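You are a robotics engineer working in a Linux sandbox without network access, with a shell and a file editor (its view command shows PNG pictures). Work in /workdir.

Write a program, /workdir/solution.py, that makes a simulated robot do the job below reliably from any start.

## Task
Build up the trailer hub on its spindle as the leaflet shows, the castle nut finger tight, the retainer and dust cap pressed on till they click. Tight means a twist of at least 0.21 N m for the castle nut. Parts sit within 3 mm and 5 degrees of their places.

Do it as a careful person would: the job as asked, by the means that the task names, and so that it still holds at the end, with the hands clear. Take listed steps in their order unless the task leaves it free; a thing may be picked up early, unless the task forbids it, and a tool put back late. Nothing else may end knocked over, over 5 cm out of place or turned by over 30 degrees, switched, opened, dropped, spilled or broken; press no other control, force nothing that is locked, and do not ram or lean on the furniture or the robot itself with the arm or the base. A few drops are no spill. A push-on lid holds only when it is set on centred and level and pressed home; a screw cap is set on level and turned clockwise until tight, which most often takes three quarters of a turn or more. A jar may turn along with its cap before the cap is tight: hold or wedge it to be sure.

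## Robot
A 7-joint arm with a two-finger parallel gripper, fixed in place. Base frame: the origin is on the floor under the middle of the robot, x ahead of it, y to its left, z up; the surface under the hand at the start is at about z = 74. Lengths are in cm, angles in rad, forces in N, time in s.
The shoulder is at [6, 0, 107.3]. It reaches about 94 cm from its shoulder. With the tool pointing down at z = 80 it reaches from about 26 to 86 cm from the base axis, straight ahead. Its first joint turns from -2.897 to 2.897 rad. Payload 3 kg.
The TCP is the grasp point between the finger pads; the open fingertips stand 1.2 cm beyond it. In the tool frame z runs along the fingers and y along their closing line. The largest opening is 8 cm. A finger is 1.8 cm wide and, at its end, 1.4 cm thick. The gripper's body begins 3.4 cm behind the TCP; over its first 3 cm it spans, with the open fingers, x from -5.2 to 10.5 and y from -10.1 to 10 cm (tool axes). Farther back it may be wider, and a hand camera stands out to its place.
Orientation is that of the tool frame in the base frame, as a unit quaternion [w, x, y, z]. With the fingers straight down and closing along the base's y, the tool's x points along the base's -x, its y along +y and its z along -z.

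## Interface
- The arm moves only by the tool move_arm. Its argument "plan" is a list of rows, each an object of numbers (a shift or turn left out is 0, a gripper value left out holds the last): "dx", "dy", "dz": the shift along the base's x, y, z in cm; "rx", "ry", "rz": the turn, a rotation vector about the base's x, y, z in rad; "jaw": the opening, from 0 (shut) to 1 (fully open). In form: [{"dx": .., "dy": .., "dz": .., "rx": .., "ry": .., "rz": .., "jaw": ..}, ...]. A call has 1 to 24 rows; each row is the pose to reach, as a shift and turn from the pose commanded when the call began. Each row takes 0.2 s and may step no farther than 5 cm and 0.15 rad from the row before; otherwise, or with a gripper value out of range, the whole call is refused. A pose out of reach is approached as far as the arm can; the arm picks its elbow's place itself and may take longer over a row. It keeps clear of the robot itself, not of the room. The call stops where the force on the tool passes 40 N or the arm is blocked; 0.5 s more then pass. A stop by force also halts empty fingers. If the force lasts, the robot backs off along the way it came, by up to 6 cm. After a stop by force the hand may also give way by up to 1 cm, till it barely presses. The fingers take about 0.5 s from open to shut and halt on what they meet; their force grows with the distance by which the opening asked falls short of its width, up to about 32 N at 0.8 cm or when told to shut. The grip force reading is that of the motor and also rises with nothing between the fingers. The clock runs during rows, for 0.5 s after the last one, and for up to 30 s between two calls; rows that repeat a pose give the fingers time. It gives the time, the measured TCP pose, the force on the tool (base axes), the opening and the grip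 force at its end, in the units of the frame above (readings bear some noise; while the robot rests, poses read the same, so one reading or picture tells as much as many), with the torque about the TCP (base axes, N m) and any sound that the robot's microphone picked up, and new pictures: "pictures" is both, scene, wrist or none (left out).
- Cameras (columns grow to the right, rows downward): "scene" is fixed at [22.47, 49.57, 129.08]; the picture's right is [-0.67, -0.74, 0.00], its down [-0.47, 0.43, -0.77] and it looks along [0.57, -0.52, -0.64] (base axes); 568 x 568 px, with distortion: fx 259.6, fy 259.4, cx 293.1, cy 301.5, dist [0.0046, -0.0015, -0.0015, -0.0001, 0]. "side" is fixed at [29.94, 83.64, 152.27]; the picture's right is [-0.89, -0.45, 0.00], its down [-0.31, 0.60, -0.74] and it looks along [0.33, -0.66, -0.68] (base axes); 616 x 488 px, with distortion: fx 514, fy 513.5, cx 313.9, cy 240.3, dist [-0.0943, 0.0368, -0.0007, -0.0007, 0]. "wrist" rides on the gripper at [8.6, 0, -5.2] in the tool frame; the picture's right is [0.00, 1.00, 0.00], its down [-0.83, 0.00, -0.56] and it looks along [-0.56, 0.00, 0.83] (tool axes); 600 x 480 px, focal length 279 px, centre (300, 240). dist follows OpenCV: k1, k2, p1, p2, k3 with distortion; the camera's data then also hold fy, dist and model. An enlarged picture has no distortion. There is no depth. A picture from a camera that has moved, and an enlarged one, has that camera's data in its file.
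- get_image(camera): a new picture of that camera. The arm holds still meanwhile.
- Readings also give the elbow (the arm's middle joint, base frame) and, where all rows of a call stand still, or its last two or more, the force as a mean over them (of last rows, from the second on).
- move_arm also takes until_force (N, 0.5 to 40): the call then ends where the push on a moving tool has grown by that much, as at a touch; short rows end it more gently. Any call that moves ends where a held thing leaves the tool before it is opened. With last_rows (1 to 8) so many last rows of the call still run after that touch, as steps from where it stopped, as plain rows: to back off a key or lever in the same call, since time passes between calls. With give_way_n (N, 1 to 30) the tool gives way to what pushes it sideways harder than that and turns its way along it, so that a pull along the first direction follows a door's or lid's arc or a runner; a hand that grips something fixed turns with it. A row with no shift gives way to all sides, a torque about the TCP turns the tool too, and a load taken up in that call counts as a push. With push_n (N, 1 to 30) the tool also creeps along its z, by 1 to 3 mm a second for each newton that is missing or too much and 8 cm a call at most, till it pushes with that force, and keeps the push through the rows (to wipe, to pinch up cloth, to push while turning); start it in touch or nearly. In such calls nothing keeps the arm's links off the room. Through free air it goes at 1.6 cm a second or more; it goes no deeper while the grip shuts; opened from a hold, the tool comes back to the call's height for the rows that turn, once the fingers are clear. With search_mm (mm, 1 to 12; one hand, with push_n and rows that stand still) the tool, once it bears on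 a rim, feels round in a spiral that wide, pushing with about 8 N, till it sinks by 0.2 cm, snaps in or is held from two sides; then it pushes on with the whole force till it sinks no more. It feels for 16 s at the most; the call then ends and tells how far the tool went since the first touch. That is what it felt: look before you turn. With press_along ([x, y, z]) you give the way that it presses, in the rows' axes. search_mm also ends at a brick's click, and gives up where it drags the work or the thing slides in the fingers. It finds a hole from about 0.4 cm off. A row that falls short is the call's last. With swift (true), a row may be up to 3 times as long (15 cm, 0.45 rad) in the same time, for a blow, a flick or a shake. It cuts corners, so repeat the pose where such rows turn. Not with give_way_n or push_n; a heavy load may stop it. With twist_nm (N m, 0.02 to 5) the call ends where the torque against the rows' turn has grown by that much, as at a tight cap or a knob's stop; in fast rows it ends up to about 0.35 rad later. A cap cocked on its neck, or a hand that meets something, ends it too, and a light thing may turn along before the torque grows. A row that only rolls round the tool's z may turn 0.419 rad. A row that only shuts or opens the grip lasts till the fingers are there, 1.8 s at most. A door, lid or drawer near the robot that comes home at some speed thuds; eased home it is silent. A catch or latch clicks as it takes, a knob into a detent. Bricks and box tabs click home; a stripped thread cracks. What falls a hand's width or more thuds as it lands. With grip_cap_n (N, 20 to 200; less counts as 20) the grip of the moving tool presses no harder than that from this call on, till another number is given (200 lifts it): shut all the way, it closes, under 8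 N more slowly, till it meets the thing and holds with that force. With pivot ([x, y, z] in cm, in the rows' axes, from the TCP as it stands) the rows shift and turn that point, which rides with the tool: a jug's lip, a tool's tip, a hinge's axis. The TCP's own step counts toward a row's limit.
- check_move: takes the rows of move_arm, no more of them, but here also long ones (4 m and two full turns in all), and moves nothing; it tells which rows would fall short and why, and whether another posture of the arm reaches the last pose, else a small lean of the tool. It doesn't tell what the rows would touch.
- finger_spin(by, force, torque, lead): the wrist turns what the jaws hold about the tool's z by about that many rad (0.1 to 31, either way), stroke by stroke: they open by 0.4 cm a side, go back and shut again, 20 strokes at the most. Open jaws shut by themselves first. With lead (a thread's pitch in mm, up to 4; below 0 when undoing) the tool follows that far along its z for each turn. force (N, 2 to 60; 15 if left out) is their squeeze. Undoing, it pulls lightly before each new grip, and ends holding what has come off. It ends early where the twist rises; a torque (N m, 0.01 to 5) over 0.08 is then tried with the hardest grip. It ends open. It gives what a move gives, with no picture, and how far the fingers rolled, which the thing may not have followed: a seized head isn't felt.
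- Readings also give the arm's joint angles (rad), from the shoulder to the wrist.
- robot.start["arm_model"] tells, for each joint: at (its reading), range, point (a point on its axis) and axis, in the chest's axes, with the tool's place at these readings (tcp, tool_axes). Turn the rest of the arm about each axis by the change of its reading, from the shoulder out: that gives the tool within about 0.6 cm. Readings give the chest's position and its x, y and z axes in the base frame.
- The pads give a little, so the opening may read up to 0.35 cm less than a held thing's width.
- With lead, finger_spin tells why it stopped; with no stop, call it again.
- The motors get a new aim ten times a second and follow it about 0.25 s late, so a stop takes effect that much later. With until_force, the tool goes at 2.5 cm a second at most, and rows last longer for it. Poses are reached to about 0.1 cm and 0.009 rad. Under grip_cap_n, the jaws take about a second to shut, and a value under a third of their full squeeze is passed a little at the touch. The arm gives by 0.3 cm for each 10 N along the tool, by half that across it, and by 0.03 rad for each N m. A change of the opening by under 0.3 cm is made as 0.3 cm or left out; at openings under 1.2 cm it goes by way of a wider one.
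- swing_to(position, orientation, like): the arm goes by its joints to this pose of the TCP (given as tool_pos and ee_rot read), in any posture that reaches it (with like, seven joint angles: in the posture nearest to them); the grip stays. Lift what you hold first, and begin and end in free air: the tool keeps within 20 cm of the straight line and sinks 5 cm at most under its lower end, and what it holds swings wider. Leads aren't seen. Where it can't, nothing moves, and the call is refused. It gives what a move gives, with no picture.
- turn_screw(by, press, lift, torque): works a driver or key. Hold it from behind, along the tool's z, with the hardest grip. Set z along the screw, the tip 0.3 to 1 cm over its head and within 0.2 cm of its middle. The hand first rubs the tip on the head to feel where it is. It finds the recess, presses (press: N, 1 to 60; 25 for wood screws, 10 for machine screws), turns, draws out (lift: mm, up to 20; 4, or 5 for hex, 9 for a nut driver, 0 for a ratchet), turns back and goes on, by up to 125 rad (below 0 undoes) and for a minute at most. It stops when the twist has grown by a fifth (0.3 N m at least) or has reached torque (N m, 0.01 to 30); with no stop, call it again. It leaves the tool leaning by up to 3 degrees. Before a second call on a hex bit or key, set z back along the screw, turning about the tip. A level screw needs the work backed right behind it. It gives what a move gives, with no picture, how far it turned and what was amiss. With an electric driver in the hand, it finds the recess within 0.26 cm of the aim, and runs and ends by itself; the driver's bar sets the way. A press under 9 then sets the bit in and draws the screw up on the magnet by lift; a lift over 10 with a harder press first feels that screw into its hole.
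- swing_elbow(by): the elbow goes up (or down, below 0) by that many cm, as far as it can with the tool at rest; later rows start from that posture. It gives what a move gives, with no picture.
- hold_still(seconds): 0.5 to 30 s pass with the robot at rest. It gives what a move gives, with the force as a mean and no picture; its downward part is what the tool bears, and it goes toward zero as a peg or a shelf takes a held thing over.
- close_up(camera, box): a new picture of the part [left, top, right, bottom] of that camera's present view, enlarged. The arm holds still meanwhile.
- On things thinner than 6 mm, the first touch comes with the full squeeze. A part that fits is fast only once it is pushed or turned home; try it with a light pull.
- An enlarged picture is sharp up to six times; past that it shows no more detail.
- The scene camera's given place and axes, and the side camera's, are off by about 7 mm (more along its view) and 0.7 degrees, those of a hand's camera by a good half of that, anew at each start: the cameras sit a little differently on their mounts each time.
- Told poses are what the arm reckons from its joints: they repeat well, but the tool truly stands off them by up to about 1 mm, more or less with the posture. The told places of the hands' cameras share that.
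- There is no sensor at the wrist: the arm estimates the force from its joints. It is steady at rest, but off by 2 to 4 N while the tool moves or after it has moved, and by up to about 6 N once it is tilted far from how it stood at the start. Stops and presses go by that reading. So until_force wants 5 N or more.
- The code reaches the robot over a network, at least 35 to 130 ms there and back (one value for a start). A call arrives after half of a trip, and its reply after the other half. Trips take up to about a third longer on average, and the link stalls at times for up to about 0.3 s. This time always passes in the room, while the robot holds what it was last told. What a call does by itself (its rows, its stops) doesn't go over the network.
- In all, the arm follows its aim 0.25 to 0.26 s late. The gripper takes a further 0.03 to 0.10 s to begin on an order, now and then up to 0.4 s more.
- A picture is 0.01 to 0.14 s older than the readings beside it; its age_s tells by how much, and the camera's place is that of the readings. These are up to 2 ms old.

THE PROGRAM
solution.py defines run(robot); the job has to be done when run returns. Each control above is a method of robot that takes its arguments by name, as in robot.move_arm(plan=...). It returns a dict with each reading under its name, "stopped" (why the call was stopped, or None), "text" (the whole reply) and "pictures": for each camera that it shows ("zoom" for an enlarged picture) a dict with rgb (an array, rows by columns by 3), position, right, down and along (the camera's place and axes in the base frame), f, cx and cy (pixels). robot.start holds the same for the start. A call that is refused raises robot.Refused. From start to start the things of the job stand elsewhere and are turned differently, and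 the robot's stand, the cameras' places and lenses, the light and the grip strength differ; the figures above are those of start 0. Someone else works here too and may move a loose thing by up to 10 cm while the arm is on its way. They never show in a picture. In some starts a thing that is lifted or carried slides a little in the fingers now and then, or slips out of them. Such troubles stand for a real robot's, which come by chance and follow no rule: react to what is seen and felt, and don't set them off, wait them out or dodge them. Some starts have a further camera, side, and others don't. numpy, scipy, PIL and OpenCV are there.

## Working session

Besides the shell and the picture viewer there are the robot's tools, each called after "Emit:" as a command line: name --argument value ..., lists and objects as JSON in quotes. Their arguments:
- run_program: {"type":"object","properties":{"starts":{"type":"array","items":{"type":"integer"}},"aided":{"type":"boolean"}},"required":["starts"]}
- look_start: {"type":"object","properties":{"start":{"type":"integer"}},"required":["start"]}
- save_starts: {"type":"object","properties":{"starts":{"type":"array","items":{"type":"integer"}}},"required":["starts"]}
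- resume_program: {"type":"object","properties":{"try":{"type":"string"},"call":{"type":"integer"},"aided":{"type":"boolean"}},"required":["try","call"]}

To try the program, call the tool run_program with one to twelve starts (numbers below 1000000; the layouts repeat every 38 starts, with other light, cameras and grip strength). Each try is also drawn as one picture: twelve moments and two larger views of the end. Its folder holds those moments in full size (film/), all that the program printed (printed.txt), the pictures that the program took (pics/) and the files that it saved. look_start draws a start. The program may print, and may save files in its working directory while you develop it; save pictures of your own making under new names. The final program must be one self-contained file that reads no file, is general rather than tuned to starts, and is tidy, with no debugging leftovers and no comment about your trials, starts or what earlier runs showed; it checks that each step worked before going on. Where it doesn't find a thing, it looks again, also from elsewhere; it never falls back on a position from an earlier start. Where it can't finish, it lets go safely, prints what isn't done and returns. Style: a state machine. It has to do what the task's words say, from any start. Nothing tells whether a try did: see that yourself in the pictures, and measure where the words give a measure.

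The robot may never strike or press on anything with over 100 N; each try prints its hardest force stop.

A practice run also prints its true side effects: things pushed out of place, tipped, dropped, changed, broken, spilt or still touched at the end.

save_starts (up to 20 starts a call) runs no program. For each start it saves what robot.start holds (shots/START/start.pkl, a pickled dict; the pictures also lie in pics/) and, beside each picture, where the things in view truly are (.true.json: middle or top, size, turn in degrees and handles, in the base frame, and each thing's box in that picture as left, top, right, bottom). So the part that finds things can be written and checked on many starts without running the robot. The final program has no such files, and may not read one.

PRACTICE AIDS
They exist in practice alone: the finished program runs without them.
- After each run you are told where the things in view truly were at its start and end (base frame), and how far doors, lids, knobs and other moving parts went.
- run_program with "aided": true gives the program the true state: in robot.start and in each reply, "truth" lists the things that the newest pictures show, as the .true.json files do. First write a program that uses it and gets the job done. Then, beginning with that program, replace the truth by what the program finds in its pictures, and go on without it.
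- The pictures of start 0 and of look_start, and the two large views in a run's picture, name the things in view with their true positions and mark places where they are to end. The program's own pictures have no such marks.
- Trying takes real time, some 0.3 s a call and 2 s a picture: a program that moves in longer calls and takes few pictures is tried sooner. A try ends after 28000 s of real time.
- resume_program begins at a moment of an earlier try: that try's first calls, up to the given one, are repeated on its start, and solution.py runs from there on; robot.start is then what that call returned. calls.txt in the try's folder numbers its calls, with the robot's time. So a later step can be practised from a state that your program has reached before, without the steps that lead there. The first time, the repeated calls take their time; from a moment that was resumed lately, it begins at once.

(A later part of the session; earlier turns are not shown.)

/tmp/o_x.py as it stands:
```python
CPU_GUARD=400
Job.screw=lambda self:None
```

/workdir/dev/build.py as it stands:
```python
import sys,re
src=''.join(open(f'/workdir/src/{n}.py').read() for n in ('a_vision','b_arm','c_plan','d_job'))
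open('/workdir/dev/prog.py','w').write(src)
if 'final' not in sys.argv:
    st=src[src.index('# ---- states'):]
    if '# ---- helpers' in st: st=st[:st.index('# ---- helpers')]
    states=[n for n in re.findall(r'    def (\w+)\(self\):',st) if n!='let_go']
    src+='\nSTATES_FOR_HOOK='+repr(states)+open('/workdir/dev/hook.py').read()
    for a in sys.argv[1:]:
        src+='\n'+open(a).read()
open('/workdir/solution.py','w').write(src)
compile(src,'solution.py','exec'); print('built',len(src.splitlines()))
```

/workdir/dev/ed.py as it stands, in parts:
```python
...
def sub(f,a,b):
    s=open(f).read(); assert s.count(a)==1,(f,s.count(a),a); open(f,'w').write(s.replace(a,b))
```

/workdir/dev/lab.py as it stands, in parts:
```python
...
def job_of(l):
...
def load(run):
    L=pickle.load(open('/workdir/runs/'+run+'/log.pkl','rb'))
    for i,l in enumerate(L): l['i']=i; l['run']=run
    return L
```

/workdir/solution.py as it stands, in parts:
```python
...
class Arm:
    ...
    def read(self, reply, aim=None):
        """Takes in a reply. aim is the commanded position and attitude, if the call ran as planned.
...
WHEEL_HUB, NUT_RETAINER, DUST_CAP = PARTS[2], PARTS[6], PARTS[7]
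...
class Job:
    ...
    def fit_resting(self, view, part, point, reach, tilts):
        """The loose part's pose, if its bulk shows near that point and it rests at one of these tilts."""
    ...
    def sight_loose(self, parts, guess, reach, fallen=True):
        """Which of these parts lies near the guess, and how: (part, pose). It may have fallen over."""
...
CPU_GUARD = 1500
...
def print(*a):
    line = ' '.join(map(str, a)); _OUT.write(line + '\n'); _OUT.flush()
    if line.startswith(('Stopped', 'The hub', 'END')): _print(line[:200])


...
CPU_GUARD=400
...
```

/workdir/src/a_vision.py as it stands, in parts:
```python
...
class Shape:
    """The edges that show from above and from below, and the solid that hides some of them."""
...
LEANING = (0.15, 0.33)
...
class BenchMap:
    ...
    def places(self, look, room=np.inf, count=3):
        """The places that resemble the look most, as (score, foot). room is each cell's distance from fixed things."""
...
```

Emit:
resume_program --try "128_start486" --call 112

```text
start 486: the program crashed; ended at 257 s after 15 calls; force stops 1, the hardest at 40 N; side effects: none; picture: runs/129_start486/film.png
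truly, at the start (base frame, cm): grease seal middle [51.5, 28.8, 74.4], turned 27.0 degrees; taper bearing middle [65.3, 48.5, 74.7], turned -43.0 degrees; wheel hub middle [46.1, 57.2, 78.0], turned -114.0 degrees; taper bearing middle [74.7, 17.4, 74.8], turned 72.0 degrees; spindle washer middle [74.7, 8.9, 75.7], turned 83.0 degrees; castle nut middle [60.1, 38.7, 74.9], turned -126.0 degrees; nut retainer middle [63.4, 10.4, 74.5], turned 173.0 degrees; dust cap middle [82.9, 31.5, 75.6], turned -156.0 degrees
truly, at the end (base frame, cm): grease seal middle [68.0, 35.0, 78.2], turned 23.0 degrees; taper bearing middle [68.0, 35.0, 79.5], turned -67.0 degrees; wheel hub middle [63.5, 40.9, 79.0], turned -141.0 degrees; taper bearing middle [74.7, 17.4, 74.8], turned 72.0 degrees; spindle washer middle [74.7, 8.9, 75.7], turned 83.0 degrees; castle nut middle [48.8, 32.6, 74.9], turned -66.0 degrees; nut retainer middle [63.4, 10.4, 74.5], turned 173.0 degrees; dust cap middle [82.9, 31.5, 75.6], turned -156.0 degrees
END t 247.9 calls 15 pictures 13 cpu 706
Traceback (most recent call last):
  File "solution.py", line 1104, in run
    state = state()
  File "solution.py", line 1814, in state
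    return f(self)
  File "solution.py", line 1439, in approach
    self.arm.jaws(part.opening)
    ~~~~~~~~~~~~~^^^^^^^^^^^^^^
  File "solution.py", line 596, in jaws
    if not self.read(self.robot.move_arm(plan=plan), self.aim)["stopped"]:
                     ~~~~~~~~~~~~~~~~~~~^^^^^^^^^^^
  File "solution.py", line 1748, in call
    if _tm.process_time() > CPU_GUARD: raise SystemError('cpu guard')
                                       ^^^^^^^^^^^^^^^^^^^^^^^^^^^^^^
SystemError: cpu guard

During handling of the above exception, another exception occurred:

Traceback (most recent call last):
  File "solution.py", line 1831, in run
    job.run()
    ~~~~~~~^^
  File "solution.py", line 1109, in run
    self.stop(reason)
    ~~~~~~~~~^^^^^^^^
  File "solution.py", line 1704, in stop
    self.let_go()
    ~~~~~~~~~~~^^
  File "solution.py", line 1682, in let_go
    arm.jaws(self.part.width + 2.3)
    ~~~~~~~~^^^^^^^^^^^^^^^^^^^^^^^
  File "solution.py", line 596, in jaws
    if not self.read(self.robot.move_arm(plan=plan), self.aim)["stopped"]:
                     ~~~~~~~~~~~~~~~~~~~^^^^^^^^^^^
  File "solution.py", line 1748, in call
    if _tm.process_time() > CPU_GUARD: raise SystemError('cpu guard')
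                                       ^^^^^^^^^^^^^^^^^^^^^^^^^^^^^^
SystemError: cpu guard
```

```bash
cd /workdir; cut -c1-160 runs/129_start486/dev.txt; tail -16 runs/129_start486/calls.txt | tr '\n' ';'; uptime; ps aux --sort=-%cpu | head -5 | cut -c1-160; sed -n '/^def search/,/^# Each look/p' src/a_vision.py; grep -n "def poses_at_tilt" -A14 src/a_vision.py; grep -n "tilts" src/a_vision.py
```

```text
[1] t=None survey wheel hub p [55.72 47.38 96.53] op 7.99
    fit[2] HUB [65.44 43.32 74.81] tilt 0.0 m 0.09 
    fit[3] HUB [83.43 34.47 74.  ] tilt 0.0 m 0.12 
    fit[4] HUB [88.26 28.45 73.98] tilt 0.0 m 0.08 
    fit[5] HUB [65.46 43.32 74.8 ] tilt 0.0 m 0.11 
    fallen[5] HUB [61.03 43.47 80.74] tilt 117.5 m 0.35 
    fallen[5] HUB [65.36 37.91 78.07] tilt 67.3 m 0.46 
    fit[6] HUB [83.63 34.3  74.02] tilt 0.0 m 0.08 
    fallen[6] HUB [82.59 35.16 80.39] tilt 120.0 m 0.16 
    fit[7] HUB [87.81 28.53 73.99] tilt 0.0 m 0.10 
    fallen[7] HUB [90.37 28.02 74.97] tilt 19.6 m 0.19 
    fit[9] HUB [65.08 43.61 73.98] tilt 0.0 m 0.08 
    fit[10] HUB [89.   31.94 74.01] tilt 0.0 m 0.15 
    fit[11] HUB [85.75 55.06 74.  ] tilt 0.0 m 0.08 
    fit[12] HUB [64.63 43.48 74.77] tilt 0.0 m 0.08 
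    fallen[12] HUB [60.72 43.39 81.34] tilt 118.8 m 0.32 
    fallen[12] HUB [60.97 43.62 80.5 ] tilt 112.9 m 0.90 
    leaflet [22.8  7.2  0. ] 0.05 0.0
[15] t=247.9 choose wheel hub p [ 51.63  41.63 109.92] op 7.99
[15] t=247.9 approach wheel hub p [ 51.63  41.63 109.92] op 7.99
END t 247.9 calls 15 pictures 13 cpu 706
112 168.9 s move_arm;113 169.0 s get_image;114 171.4 s move_arm;115 171.4 s get_image;116 172.1 s close_up;117 176.5 s close_up;118 178.8 s close_up;119 181.1 s close_up;120 211.1 s close_up;121 228.1 s close_up;122 247.9 s move_arm;123 247.9 s get_image;124 248.5 s close_up;125 252.8 s close_up;126 255.2 s close_up;127 257.5 s close_up; 21:06:23 up 13:27,  0 users,  load average: 0.43, 0.81, 1.15
USER       PID %CPU %MEM    VSZ   RSS TTY      STAT START   TIME COMMAND
root      9419  0.5  0.0      0     0 ?        I    18:47   0:46 [kdamond.0]
root         1  0.5  0.3  66356 13640 ?        S<Ll 07:38   4:25 /process_api --firecracker-init --addr 0.0.0.0:2024 --max-ws-buffer-size 32768 --block-local-co
root        43  0.0  0.0      0     0 ?        SN   07:38   0:25 [khugepaged]
def search(view, shape, poses, shifts, hiders, blur):
    """Yields these poses, each with all these shifts, beginning with the one whose edges show best."""
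    maps, scores = view.edge_maps(blur), np.zeros((len(poses), len(shifts)))
    for pose, row in zip(poses, scores):
        points, tangents, shares = view.visible(shape, pose, hiders)
        if len(points) < 20:
            continue
        every = min(len(points) * len(shifts) // 600000, len(points) // 50) + 1
        points, tangents = points[::every], tangents[::every]
        normals = view.normals(pose, points, tangents)[1]
        bins = np.round(np.arctan2(normals[:, 1], normals[:, 0]) * 12 / np.pi).astype(int) % 12
        shifted = np.clip(view.project(pose.place(points) + shifts[:, None]) + 0.5, 0, view.size - 1).astype(int)
        row[:] = maps[bins, shifted[..., 1], shifted[..., 0]] @ shares[::every] * every
    while scores.max() > 0:
        which, shift = np.unravel_index(scores.argmax(), scores.shape)
        yield Pose(poses[which].foot + shifts[shift], poses[which].axes, scores.max())
        scores[:, np.linalg.norm(shifts - shifts[shift], axis=1) < 0.15] = 0


def refine(view, shape, pose, ways, hiders, reaches):
    """Fits the pose to the edges in the view. ways has a row for each way in which it may move."""
    x = np.zeros(len(ways))

    def pose_at(x):
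        return pose.moved(shape, x @ ways)

    def misfit(x):
        return ((view.project(pose_at(x).place(points[found])) - targets[found]) * normals[found]).sum(1)

    for reach in reaches:
        points, tangents, shares = view.visible(shape, pose_at(x), hiders)
        if len(points) < 20:
            return Pose(pose.foot, pose.axes)
        pixels, normals = view.normals(pose_at(x), points, tangents)
        offsets, found = view.edges(pixels, normals, reach)
        targets = pixels + offsets[:, None] * normals
        for _ in range(3):
            error = misfit(x)
            slopes = np.array([misfit(x + 1e-3 * step) - error for step in np.eye(len(x))]).T / 1e-3
            weighted = slopes.T * (0.5 / (1 + (error / (0.35 * reach)) ** 2))
            x = x - np.linalg.solve(weighted @ slopes + np.eye(len(x)), weighted @ error + x)
    result = pose_at(x)
    found[found] = np.abs(misfit(x)) < max(1.2, 0.028 * view.scale(result.foot))
    result.match = shares @ binary_opening(found, np.ones(3))
    return result


def locate(view, shape, poses, shifts, ways, hiders=(), blur=2.0, reaches=(6, 4, 3, 2.5, 2, 2), starts=4):
    """The pose that fits the view best, refined from the most promising starts.
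    A middling fit may have caught on the wrong edges, so the poses close to it are searched as well."""
    best = best_of([])
    for _ in range(2):
        for start in islice(search(view, shape, poses, shifts, hiders, blur), starts):
            best = best_of([best, refine(view, shape, start, ways, hiders, reaches)])
            if best.match > SURE_MATCH:
                return best
        if best.match < FAINT_MATCH:
            break
        turns = lattice(*[(unit(way), 0.08, 0.04) for way in ways[:, 3:] if np.linalg.norm(way) > 0.025])
        poses = [best.moved(shape, np.r_[0, 0, 0, rotation]) for rotation in turns]
        shifts = lattice(*[(unit(way), 0.24, 0.06) for way in ways[:, :3] if np.linalg.norm(way) > 0.07])
        blur, reaches = 1.5, reaches[2:]
    return best


def freedom(x=0.0, y=0.0, z=0.0, rx=0.0, ry=0.0, rz=0.0, axes=np.eye(3)):
    """Ways for refine: shifts along and turns about the given axes, each of the size to be expected."""
    rows = np.diag([x, y, z, rx, ry, rz]) @ np.kron(np.eye(2), axes.T)
    return rows[np.abs(rows).sum(1) > 0]


# Each look is a list of bands round a thing's axis: material, height, inner and outer radius,
251:def poses_at_tilt(shape, middle, tilt):
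252-    """The shape tilted that far in all directions, and turned about its own axis where that shows."""
253-    level, lying = np.sin(tilt) < 0.01, np.sin(tilt) > 0.8
254-    count = 1 if level else 12 if np.sin(tilt) < 0.4 else int(25 * shape.radius * np.sin(tilt))
255-    directions = np.linspace(0, 2 * np.pi, count, endpoint=False)
256-    spin_step = min(0.12, 0.35 / shape.radius) if level else 0.4
257-    spins = [0.0] if lying or not shape.period else np.arange(0, shape.period, spin_step)
258-    return [pose_about(shape, middle, turn(direction * UP) @ turn(tilt * ACROSS) @ turn(spin * UP))
259-            for direction, spin in product(directions, spins)]
260-
261-
262-def best_of(poses):
263-    return max(poses, key=lambda pose: pose.match, default=Pose(np.zeros(3)))
264-
265-
109:    def __init__(self, edges, profile, inside=None, under_edges=None, period=0.0, tilts=(), bulk=None):
117:        # The tilts at which it may rest after a fall: freely, and propped up against something.
118:        self.tilts = tilts, np.arange(0.55, max(tilts, default=0), 0.22)
130:def round_shape(rings, overturned_rings, profile, tilts):
133:    return Shape([ring(*r) for r in rings], profile, tilts=tilts,
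144:    return Shape(edges, profile, under_edges=under_edges, period=np.pi / 2, tilts=(np.pi, 2.09, *LEANING), bulk=2.0)
165:    return Shape(edges, profile, inside, period=np.pi / 3, tilts=(*OVERTURNED, np.pi / 2, *LEANING))
```

```bash
cd /workdir; sed -n 136,145p src/a_vision.py; python - <<'E'
import sys; sys.path.insert(0,'dev')
from ed import *
sub(A,'''    return Shape(edges, profile, under_edges=under_edges, period=np.pi / 2, tilts=(np.pi, 2.09, *LEANING), bulk=2.0)
''','''    lying = (2.09, 1.97)                 # with its barrel on the bench, or on the spindle's plate
    return Shape(edges, profile, under_edges=under_edges, period=np.pi / 2, tilts=(np.pi, *lying, *LEANING), bulk=2.0)
''')
E
python dev/build.py final; awk 'length>120' solution.py; cat > /tmp/t.py <<'E'
import os; os.environ['OMP_NUM_THREADS']='1'
import sys; sys.path.insert(0,'/workdir/dev')
from lab import *
import pickle
run,i=sys.argv[1],int(sys.argv[2])
l=pickle.load(open(f'/workdir/runs/{run}/log.pkl','rb'))[i]; j,v=job_of(l); t=time.time()
if WHEEL_HUB in j.places and 'approach' in l['state']:
    f=j.sight_loose([WHEEL_HUB],j.places[WHEEL_HUB],1.5)[1]
else:
    f=j.fit_resting(v,WHEEL_HUB,np.array([63.5,43.4,76.0]),4.0,[1.97])
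print(run,i,l['state'],f.foot,np.degrees(f.tilt).round(),round(f.match,2),round(time.time()-t,1))
E
(timeout 60 python /tmp/t.py 129_start486 5; timeout 30 python /tmp/t.py 128_start486 41) & (timeout 60 python /tmp/t.py 128_start486 57; timeout 30 python /tmp/t.py 128_start486 53); wait
```

```text
def hub_shape():
    edges = [ring(*r) for r in [(2.85, 7.956), (2.786, 8.0), (2.485, 8.0), (2.392, 7.866), (6.189, 2.036)]]
    edges += [ring(0.492, 4.753, x, y, 16) for x, y in product((-3.588, 3.588), repeat=2)]
    under_edges = [ring(*r) for r in [(6.09, 1.2), (6.19, 1.312), (6.19, 2.08), (2.847, 0), (2.512, 0), (2.849, 1.204),
                                      (2.842, 8.0), (1.906, 1.91), (1.395, 2.058)]]
    profile = [(2.4, 0), (2.85, 0), (2.85, 1.2), (6.1, 1.2), (6.2, 1.3), (6.2, 2.05), (2.85, 2.05),
               (2.85, 8.0), (2.4, 8.0)]
    return Shape(edges, profile, under_edges=under_edges, period=np.pi / 2, tilts=(np.pi, 2.09, *LEANING), bulk=2.0)

built 1711
128_start486 57 survey wheel hub [60.95 43.59 80.5 ] 113.0 0.95 5.8
129_start486 5 survey wheel hub [60.95 43.59 80.48] 113.0 0.95 6.7
128_start486 53 approach wheel hub [61.   43.59 80.48] 113.0 0.9 1.9
128_start486 41 approach wheel hub [60.99 43.62 80.44] 113.0 0.93 1.5
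```

```bash
cd /workdir; rm -rf src_v12; cp -r src src_v12; cp solution.py final_v4.py; grep -c "CPU_GUARD\|_LOG\|pickle" solution.py; tail -3 solution.py
```

```text
0

def run(robot):
    Job(robot).run()
```

Emit:
run_program --starts '[500,501,502,503,504]'

```text
start 500: the program ran to its end; ended at 469 s after 222 calls; force stops 0; side effects: none; picture: runs/130_start500/film.png
truly, at the start (base frame, cm): grease seal middle [51.2, 0.3, 74.4], turned -120.0 degrees; taper bearing middle [47.9, 11.6, 74.7], turned 131.0 degrees; wheel hub middle [72.1, 15.4, 78.0], turned -30.0 degrees; taper bearing middle [58.3, -12.4, 74.8], turned 113.0 degrees; spindle washer middle [69.0, -21.1, 75.7], turned 89.0 degrees; castle nut middle [47.1, -34.0, 74.9], turned 157.0 degrees; nut retainer middle [76.3, -3.0, 74.5], turned 161.0 degrees; dust cap middle [43.5, -9.2, 75.6], turned 177.0 degrees
truly, at the end (base frame, cm): grease seal middle [63.0, 0.0, 78.2], turned -120.0 degrees; taper bearing middle [63.0, 0.0, 79.5], turned 113.0 degrees; wheel hub middle [63.1, 0.0, 82.4], turned 0.0 degrees; taper bearing middle [63.0, 0.1, 85.0], turned 50.0 degrees; spindle washer middle [63.0, 0.1, 85.9], turned 101.0 degrees; castle nut middle [63.0, 0.0, 86.9], turned -161.0 degrees; nut retainer middle [63.0, 0.0, 88.0], turned -15.0 degrees; dust cap middle [63.1, 0.0, 87.4], turned -169.0 degrees; washer rest middle [69.0, -21.1, 74.8], turned -1.0 degrees; leaflet middle [94.1, -7.6, 87.3], turned -93.0 degrees
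The hub is built up.

start 501: the program ran to its end; ended at 540 s after 252 calls; force stops 0; side effects: none; picture: runs/130_start501/film.png
truly, at the start (base frame, cm): grease seal middle [78.2, 26.1, 74.4], turned -131.0 degrees; taper bearing middle [53.8, 26.1, 74.7], turned 103.0 degrees; wheel hub middle [68.1, 54.2, 78.0], turned 124.0 degrees; taper bearing middle [74.7, 16.8, 74.8], turned 113.0 degrees; spindle washer middle [60.8, 0.6, 75.7], turned 100.0 degrees; castle nut middle [63.8, 12.8, 74.9], turned 110.0 degrees; nut retainer middle [51.3, 11.0, 74.5], turned -78.0 degrees; dust cap middle [71.0, 6.3, 75.6], turned 71.0 degrees; washer rest middle [60.8, 0.6, 74.8], turned 10.0 degrees
truly, at the end (base frame, cm): grease seal middle [68.0, 30.0, 78.2], turned -117.0 degrees; taper bearing middle [68.0, 30.0, 79.5], turned 98.0 degrees; wheel hub middle [68.0, 30.0, 82.4], turned 115.0 degrees; taper bearing middle [68.0, 30.0, 85.0], turned 40.0 degrees; spindle washer middle [68.0, 30.0, 85.9], turned 118.0 degrees; castle nut middle [68.0, 30.0, 86.9], turned 105.0 degrees; nut retainer middle [68.0, 30.0, 88.0], turned -73.0 degrees; dust cap middle [68.0, 30.0, 87.5], turned 91.0 degrees; leaflet middle [97.5, 24.9, 87.3], turned -89.0 degrees
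The hub is built up.

start 502: the program ran to its end; ended at 472 s after 223 calls; force stops 0; side effects: none; picture: runs/130_start502/film.png
truly, at the start (base frame, cm): grease seal middle [52.7, 11.4, 74.4], turned -64.0 degrees; taper bearing middle [55.0, 28.3, 74.7], turned 18.0 degrees; wheel hub middle [70.4, 41.4, 78.0], turned -16.0 degrees; taper bearing middle [52.9, -3.3, 74.8], turned 120.0 degrees; spindle washer middle [57.0, -21.9, 75.7], turned 120.0 degrees; castle nut middle [61.1, -4.2, 74.9], turned 19.0 degrees; nut retainer middle [69.3, -26.5, 74.5], turned -132.0 degrees; dust cap middle [70.0, -10.8, 75.6], turned 87.0 degrees; washer rest middle [57.0, -21.9, 74.8], turned 30.0 degrees
truly, at the end (base frame, cm): grease seal middle [63.0, 10.0, 78.2], turned -71.0 degrees; taper bearing middle [63.0, 10.0, 79.5], turned 0.0 degrees; wheel hub middle [63.0, 10.0, 82.4], turned -80.0 degrees; taper bearing middle [63.0, 10.0, 85.0], turned 105.0 degrees; spindle washer middle [63.0, 10.1, 85.9], turned 102.0 degrees; castle nut middle [63.0, 10.0, 86.9], turned -93.0 degrees; nut retainer middle [63.0, 10.0, 88.0], turned -96.0 degrees; dust cap middle [63.0, 10.0, 87.4], turned 106.0 degrees; leaflet middle [92.3, 0.3, 87.3], turned -90.0 degrees
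The hub is built up.

start 503: the program ran to its end; ended at 481 s after 222 calls; force stops 0; side effects: none; picture: runs/130_start503/film.png
truly, at the start (base frame, cm): grease seal middle [74.2, 26.7, 74.4], turned 87.0 degrees; taper bearing middle [48.6, 57.9, 74.7], turned -169.0 degrees; wheel hub middle [70.1, 47.0, 78.0], turned -163.0 degrees; taper bearing middle [53.9, 15.1, 74.8], turned 56.0 degrees; spindle washer middle [51.2, 4.9, 75.7], turned 75.0 degrees; castle nut middle [75.5, 19.5, 74.9], turned -138.0 degrees; nut retainer middle [39.4, 20.1, 74.5], turned -133.0 degrees; dust cap middle [63.0, 16.7, 75.6], turned 153.0 degrees; washer rest middle [51.2, 4.9, 74.8], turned -15.0 degrees
truly, at the end (base frame, cm): grease seal middle [63.0, 30.0, 78.2], turned -13.0 degrees; taper bearing middle [63.0, 30.0, 79.5], turned 162.0 degrees; wheel hub middle [63.1, 30.0, 82.4], turned -154.0 degrees; taper bearing middle [63.0, 30.0, 85.0], turned 42.0 degrees; spindle washer middle [63.0, 30.0, 85.9], turned 119.0 degrees; castle nut middle [63.0, 30.0, 86.9], turned 23.0 degrees; nut retainer middle [63.0, 30.0, 88.0], turned -137.0 degrees; dust cap middle [63.1, 30.0, 87.5], turned 104.0 degrees; leaflet middle [94.9, 36.2, 87.3], turned -94.0 degrees; washer rest middle [51.2, 4.9, 74.8], turned -15.0 degrees
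The hub is built up.

start 504: the program ran to its end; ended at 570 s after 289 calls; force stops 0; side effects: none; picture: runs/130_start504/film.png
truly, at the start (base frame, cm): grease seal middle [58.0, 22.2, 74.4], turned -117.0 degrees; taper bearing middle [76.1, 50.4, 74.7], turned -69.0 degrees; wheel hub middle [55.4, 45.6, 78.0], turned 165.0 degrees; taper bearing middle [70.3, 17.5, 74.8], turned 108.0 degrees; spindle washer middle [70.6, 5.8, 75.7], turned 112.0 degrees; castle nut middle [83.3, 13.8, 74.9], turned -22.0 degrees; nut retainer middle [48.6, 14.6, 74.5], turned -137.0 degrees; dust cap middle [70.3, -4.7, 75.6], turned 35.0 degrees
truly, at the end (base frame, cm): grease seal middle [73.0, 30.0, 78.2], turned -81.0 degrees; taper bearing middle [73.0, 30.0, 79.5], turned 96.0 degrees; wheel hub middle [73.0, 30.0, 82.4], turned 113.0 degrees; taper bearing middle [73.0, 30.0, 85.0], turned 63.0 degrees; spindle washer middle [73.0, 30.0, 85.9], turned 115.0 degrees; castle nut middle [73.0, 30.0, 86.9], turned 35.0 degrees; nut retainer middle [73.0, 30.0, 88.0], turned -133.0 degrees; dust cap middle [73.0, 30.1, 87.5], turned 63.0 degrees; leaflet middle [100.2, 30.3, 87.3], turned -89.0 degrees; washer rest middle [70.6, 5.8, 74.8], turned 22.0 degrees
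The hub is built up.
```

Emit:
run_program --starts '[505,506,507,508,509]'

```text
start 505: the program ran to its end; ended at 626 s after 293 calls; force stops 0; side effects: none; picture: runs/131_start505/film.png
truly, at the start (base frame, cm): grease seal middle [60.5, 51.6, 74.4], turned -117.0 degrees; taper bearing middle [61.6, 61.7, 74.7], turned -66.0 degrees; wheel hub middle [73.6, 46.6, 78.0], turned -19.0 degrees; taper bearing middle [45.5, 19.7, 74.8], turned 107.0 degrees; spindle washer middle [49.0, 1.9, 75.7], turned 101.0 degrees; castle nut middle [70.3, 16.7, 74.9], turned -117.0 degrees; nut retainer middle [72.9, 29.3, 74.5], turned -8.0 degrees; dust cap middle [55.0, 15.6, 75.6], turned -104.0 degrees
truly, at the end (base frame, cm): grease seal middle [63.0, 30.0, 78.2], turned -86.0 degrees; taper bearing middle [63.0, 30.0, 79.5], turned -89.0 degrees; wheel hub middle [63.0, 30.0, 82.4], turned -64.0 degrees; taper bearing middle [63.0, 30.0, 85.0], turned 110.0 degrees; spindle washer middle [62.9, 30.0, 85.9], turned 118.0 degrees; castle nut middle [63.0, 30.0, 86.9], turned -177.0 degrees; nut retainer middle [63.0, 30.0, 88.0], turned -155.0 degrees; dust cap middle [63.0, 30.0, 87.4], turned -95.0 degrees; leaflet middle [95.6, 27.0, 87.3], turned -88.0 degrees
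The hub is built up.

start 506: the program ran to its end; ended at 596 s after 296 calls; force stops 0; side effects: none; picture: runs/131_start506/film.png
truly, at the start (base frame, cm): grease seal middle [61.2, 20.0, 74.4], turned -39.0 degrees; taper bearing middle [71.9, 43.3, 74.7], turned -112.0 degrees; wheel hub middle [69.9, 57.6, 78.0], turned 148.0 degrees; taper bearing middle [67.0, 11.0, 74.8], turned 97.0 degrees; spindle washer middle [58.5, 0.2, 75.7], turned 86.0 degrees; castle nut middle [77.2, 22.4, 74.9], turned 95.0 degrees; nut retainer middle [78.4, 32.1, 74.5], turned -137.0 degrees; dust cap middle [68.7, 1.0, 75.6], turned 20.0 degrees; washer rest middle [58.5, 0.2, 74.8], turned -4.0 degrees
truly, at the end (base frame, cm): grease seal middle [68.0, 30.0, 78.2], turned -30.0 degrees; taper bearing middle [68.0, 30.0, 79.5], turned -18.0 degrees; wheel hub middle [68.0, 30.0, 82.4], turned 114.0 degrees; taper bearing middle [68.0, 30.0, 85.0], turned 141.0 degrees; spindle washer middle [68.0, 30.0, 85.9], turned 117.0 degrees; castle nut middle [68.0, 30.0, 86.9], turned 151.0 degrees; nut retainer middle [68.0, 30.0, 88.0], turned 73.0 degrees; dust cap middle [68.0, 30.0, 87.5], turned 44.0 degrees; leaflet middle [97.9, 37.6, 87.3], turned -92.0 degrees
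The hub is built up.

start 507: the program ran to its end; ended at 612 s after 308 calls; force stops 0; side effects: none; picture: runs/131_start507/film.png
truly, at the start (base frame, cm): grease seal middle [52.6, 20.4, 74.4], turned -19.0 degrees; taper bearing middle [62.0, 13.9, 74.7], turned -26.0 degrees; wheel hub middle [74.6, 23.5, 78.0], turned 106.0 degrees; taper bearing middle [49.8, -18.8, 74.8], turned 53.0 degrees; spindle washer middle [64.7, -32.5, 75.7], turned 79.0 degrees; castle nut middle [66.9, -12.5, 74.9], turned 57.0 degrees; nut retainer middle [79.6, -26.2, 74.5], turned 142.0 degrees; dust cap middle [75.5, -10.3, 75.6], turned 158.0 degrees
truly, at the end (base frame, cm): grease seal middle [63.0, 0.0, 78.2], turned -45.0 degrees; taper bearing middle [63.0, 0.0, 79.5], turned -67.0 degrees; wheel hub middle [63.1, 0.0, 82.4], turned 90.0 degrees; taper bearing middle [63.0, 0.0, 85.0], turned 74.0 degrees; spindle washer middle [63.0, 0.0, 85.9], turned 96.0 degrees; castle nut middle [63.0, 0.0, 86.9], turned 78.0 degrees; nut retainer middle [63.0, 0.0, 88.0], turned 146.0 degrees; dust cap middle [63.1, 0.0, 87.4], turned 152.0 degrees; leaflet middle [95.0, 1.3, 87.3], turned -88.0 degrees
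The hub is built up.

start 508: the program ran to its end; ended at 619 s after 329 calls; force stops 0; side effects: none; picture: runs/131_start508/film.png
truly, at the start (base frame, cm): grease seal middle [55.6, 35.5, 74.4], turned -74.0 degrees; taper bearing middle [79.9, 24.6, 74.7], turned -159.0 degrees; wheel hub middle [73.3, 37.9, 78.0], turned -127.0 degrees; taper bearing middle [58.7, -0.2, 74.8], turned 125.0 degrees; spindle washer middle [69.2, -3.9, 75.7], turned 106.0 degrees; castle nut middle [51.1, 20.2, 74.9], turned -121.0 degrees; nut retainer middle [70.5, 10.0, 74.5], turned -119.0 degrees; dust cap middle [37.9, 0.0, 75.6], turned 163.0 degrees
truly, at the end (base frame, cm): grease seal middle [63.0, 20.0, 78.2], turned -78.0 degrees; taper bearing middle [63.0, 20.0, 79.5], turned -155.0 degrees; wheel hub middle [63.0, 20.0, 82.4], turned -162.0 degrees; taper bearing middle [63.0, 20.0, 85.0], turned 142.0 degrees; spindle washer middle [63.1, 20.0, 85.9], turned 113.0 degrees; castle nut middle [63.0, 20.0, 86.9], turned 124.0 degrees; nut retainer middle [63.0, 20.0, 88.0], turned 160.0 degrees; dust cap middle [63.0, 20.0, 87.5], turned 143.0 degrees; leaflet middle [95.4, 19.5, 87.3], turned -92.0 degrees; washer rest middle [69.2, -3.9, 74.8], turned 16.0 degrees
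The hub is built up.

start 509: the program ran to its end; ended at 549 s after 270 calls; force stops 0; side effects: none; picture: runs/131_start509/film.png
truly, at the start (base frame, cm): grease seal middle [46.6, 38.4, 74.4], turned 101.0 degrees; taper bearing middle [72.8, 32.5, 74.7], turned -28.0 degrees; wheel hub middle [53.2, 21.0, 78.0], turned 45.0 degrees; taper bearing middle [51.1, 2.8, 74.8], turned 68.0 degrees; spindle washer middle [60.1, 3.0, 75.7], turned 119.0 degrees; castle nut middle [74.0, 25.6, 74.9], turned 44.0 degrees; nut retainer middle [71.2, 11.6, 74.5], turned -52.0 degrees; dust cap middle [70.8, -2.7, 75.6], turned -162.0 degrees; washer rest middle [60.1, 3.0, 74.8], turned 29.0 degrees
truly, at the end (base frame, cm): grease seal middle [63.0, 20.0, 78.2], turned 79.0 degrees; taper bearing middle [63.0, 20.0, 79.5], turned 5.0 degrees; wheel hub middle [63.0, 20.0, 82.4], turned -72.0 degrees; taper bearing middle [63.0, 20.0, 85.0], turned 87.0 degrees; spindle washer middle [63.0, 20.0, 85.9], turned 95.0 degrees; castle nut middle [63.0, 20.0, 86.9], turned 85.0 degrees; nut retainer middle [63.0, 20.0, 88.0], turned -165.0 degrees; dust cap middle [63.0, 20.0, 87.5], turned -140.0 degrees; washer rest middle [60.1, 3.0, 74.8], turned 29.0 degrees; leaflet middle [91.8, 20.2, 87.3], turned -85.0 degrees
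The hub is built up.
```

```bash
cd /workdir; cmp solution.py final_v4.py && cmp solution.py runs/131_start509/solution.py && echo same; python - <<'E'
import glob,cv2,numpy as np
ims=[]
for d in sorted(glob.glob('runs/13[01]_*')):
    im=cv2.resize(cv2.imread(d+'/film.png')[600:,700:1220],(390,300)); cv2.putText(im,d[-3:],(5,22),0,0.7,(255,255,255),2); ims.append(im)
cv2.imwrite('/tmp/a.png',np.vstack([np.hstack(ims[:5]),np.hstack(ims[5:])]))
E
printf 'CPU_GUARD=200\nJob.screw=lambda self:None\n' > /tmp/o_x.py; python dev/resume.py 128_start486 112 survey /tmp/o_x.py
```

```text
same
built 1851
```

View /tmp/a.png

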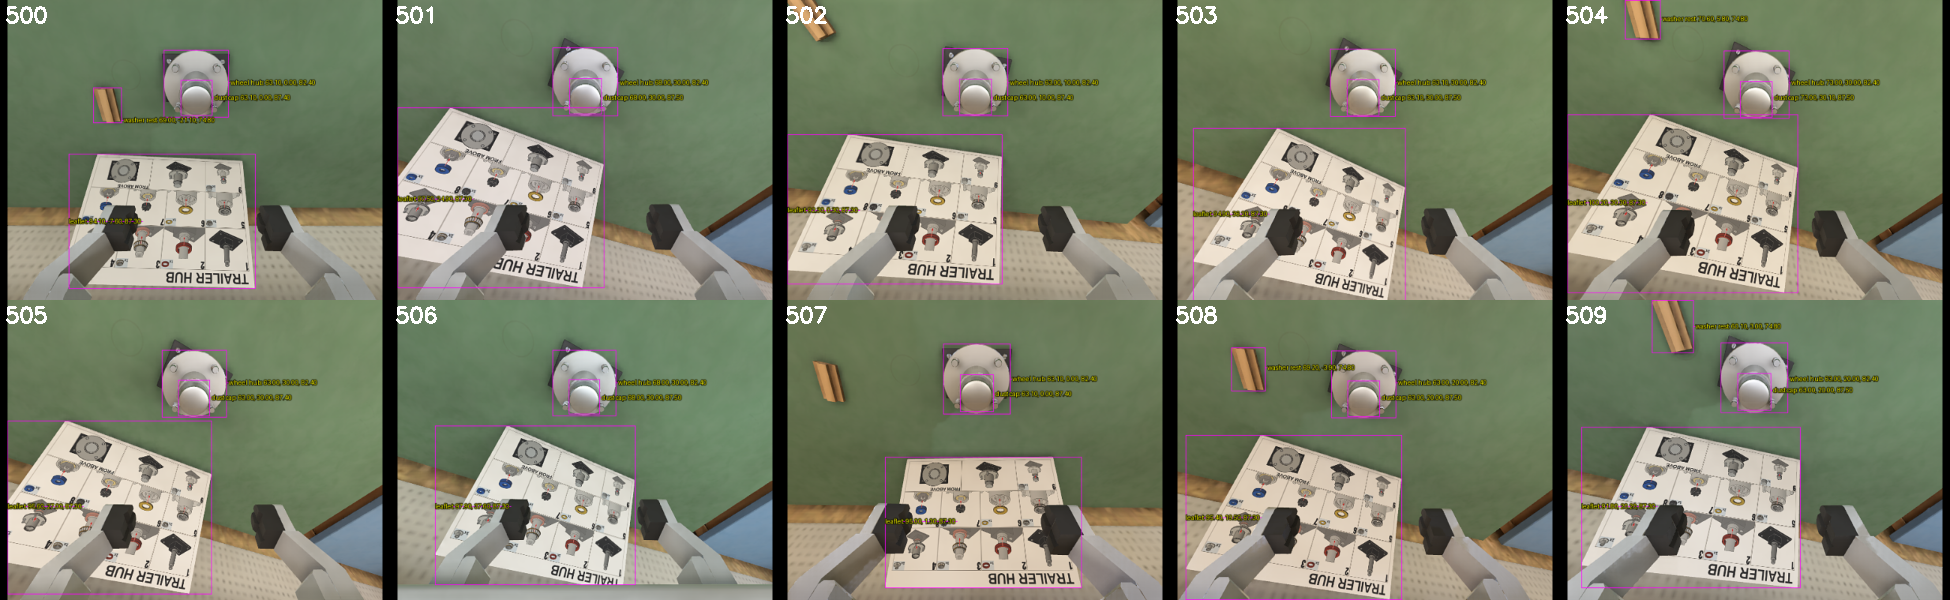

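Emit:
resume_program --try "128_start486" --call 112

```text
start 486: the program ran to its end; ended at 390 s after 118 calls; force stops 0; side effects: hub nut is still touched; picture: runs/132_start486/film.png
truly, at the start (base frame, cm): grease seal middle [51.5, 28.8, 74.4], turned 27.0 degrees; taper bearing middle [65.3, 48.5, 74.7], turned -43.0 degrees; wheel hub middle [46.1, 57.2, 78.0], turned -114.0 degrees; taper bearing middle [74.7, 17.4, 74.8], turned 72.0 degrees; spindle washer middle [74.7, 8.9, 75.7], turned 83.0 degrees; castle nut middle [60.1, 38.7, 74.9], turned -126.0 degrees; nut retainer middle [63.4, 10.4, 74.5], turned 173.0 degrees; dust cap middle [82.9, 31.5, 75.6], turned -156.0 degrees
truly, at the end (base frame, cm): grease seal middle [68.0, 35.0, 78.2], turned 23.0 degrees; taper bearing middle [68.0, 35.0, 79.5], turned -67.0 degrees; wheel hub middle [68.0, 35.0, 82.4], turned -150.0 degrees; taper bearing middle [68.0, 35.0, 85.0], turned 23.0 degrees; spindle washer middle [68.0, 35.0, 85.9], turned 121.0 degrees; castle nut middle [68.0, 35.0, 87.7], turned -61.0 degrees; nut retainer middle [63.4, 10.4, 74.5], turned 173.0 degrees; dust cap middle [82.9, 31.5, 75.6], turned -156.0 degrees; washer rest middle [74.7, 8.9, 74.8], turned -7.0 degrees; leaflet middle [100.6, 42.7, 87.3], turned -87.0 degrees
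END t 390.2 calls 118 pictures 32 cpu 81
```

```bash
cd /workdir; cp final_v4.py solution.py; cmp solution.py runs/131_start509/solution.py && cmp solution.py runs/130_start500/solution.py && echo "identical to the tested file"; python -c "compile(open('solution.py').read(),'s','exec')"; grep -c "CPU_GUARD\|_LOG\|pickle\|truth\|[^_]open(" solution.py; awk 'length>120' solution.py | wc -l; wc -l solution.py
```

```text
identical to the tested file
0
0
1711 solution.py
```

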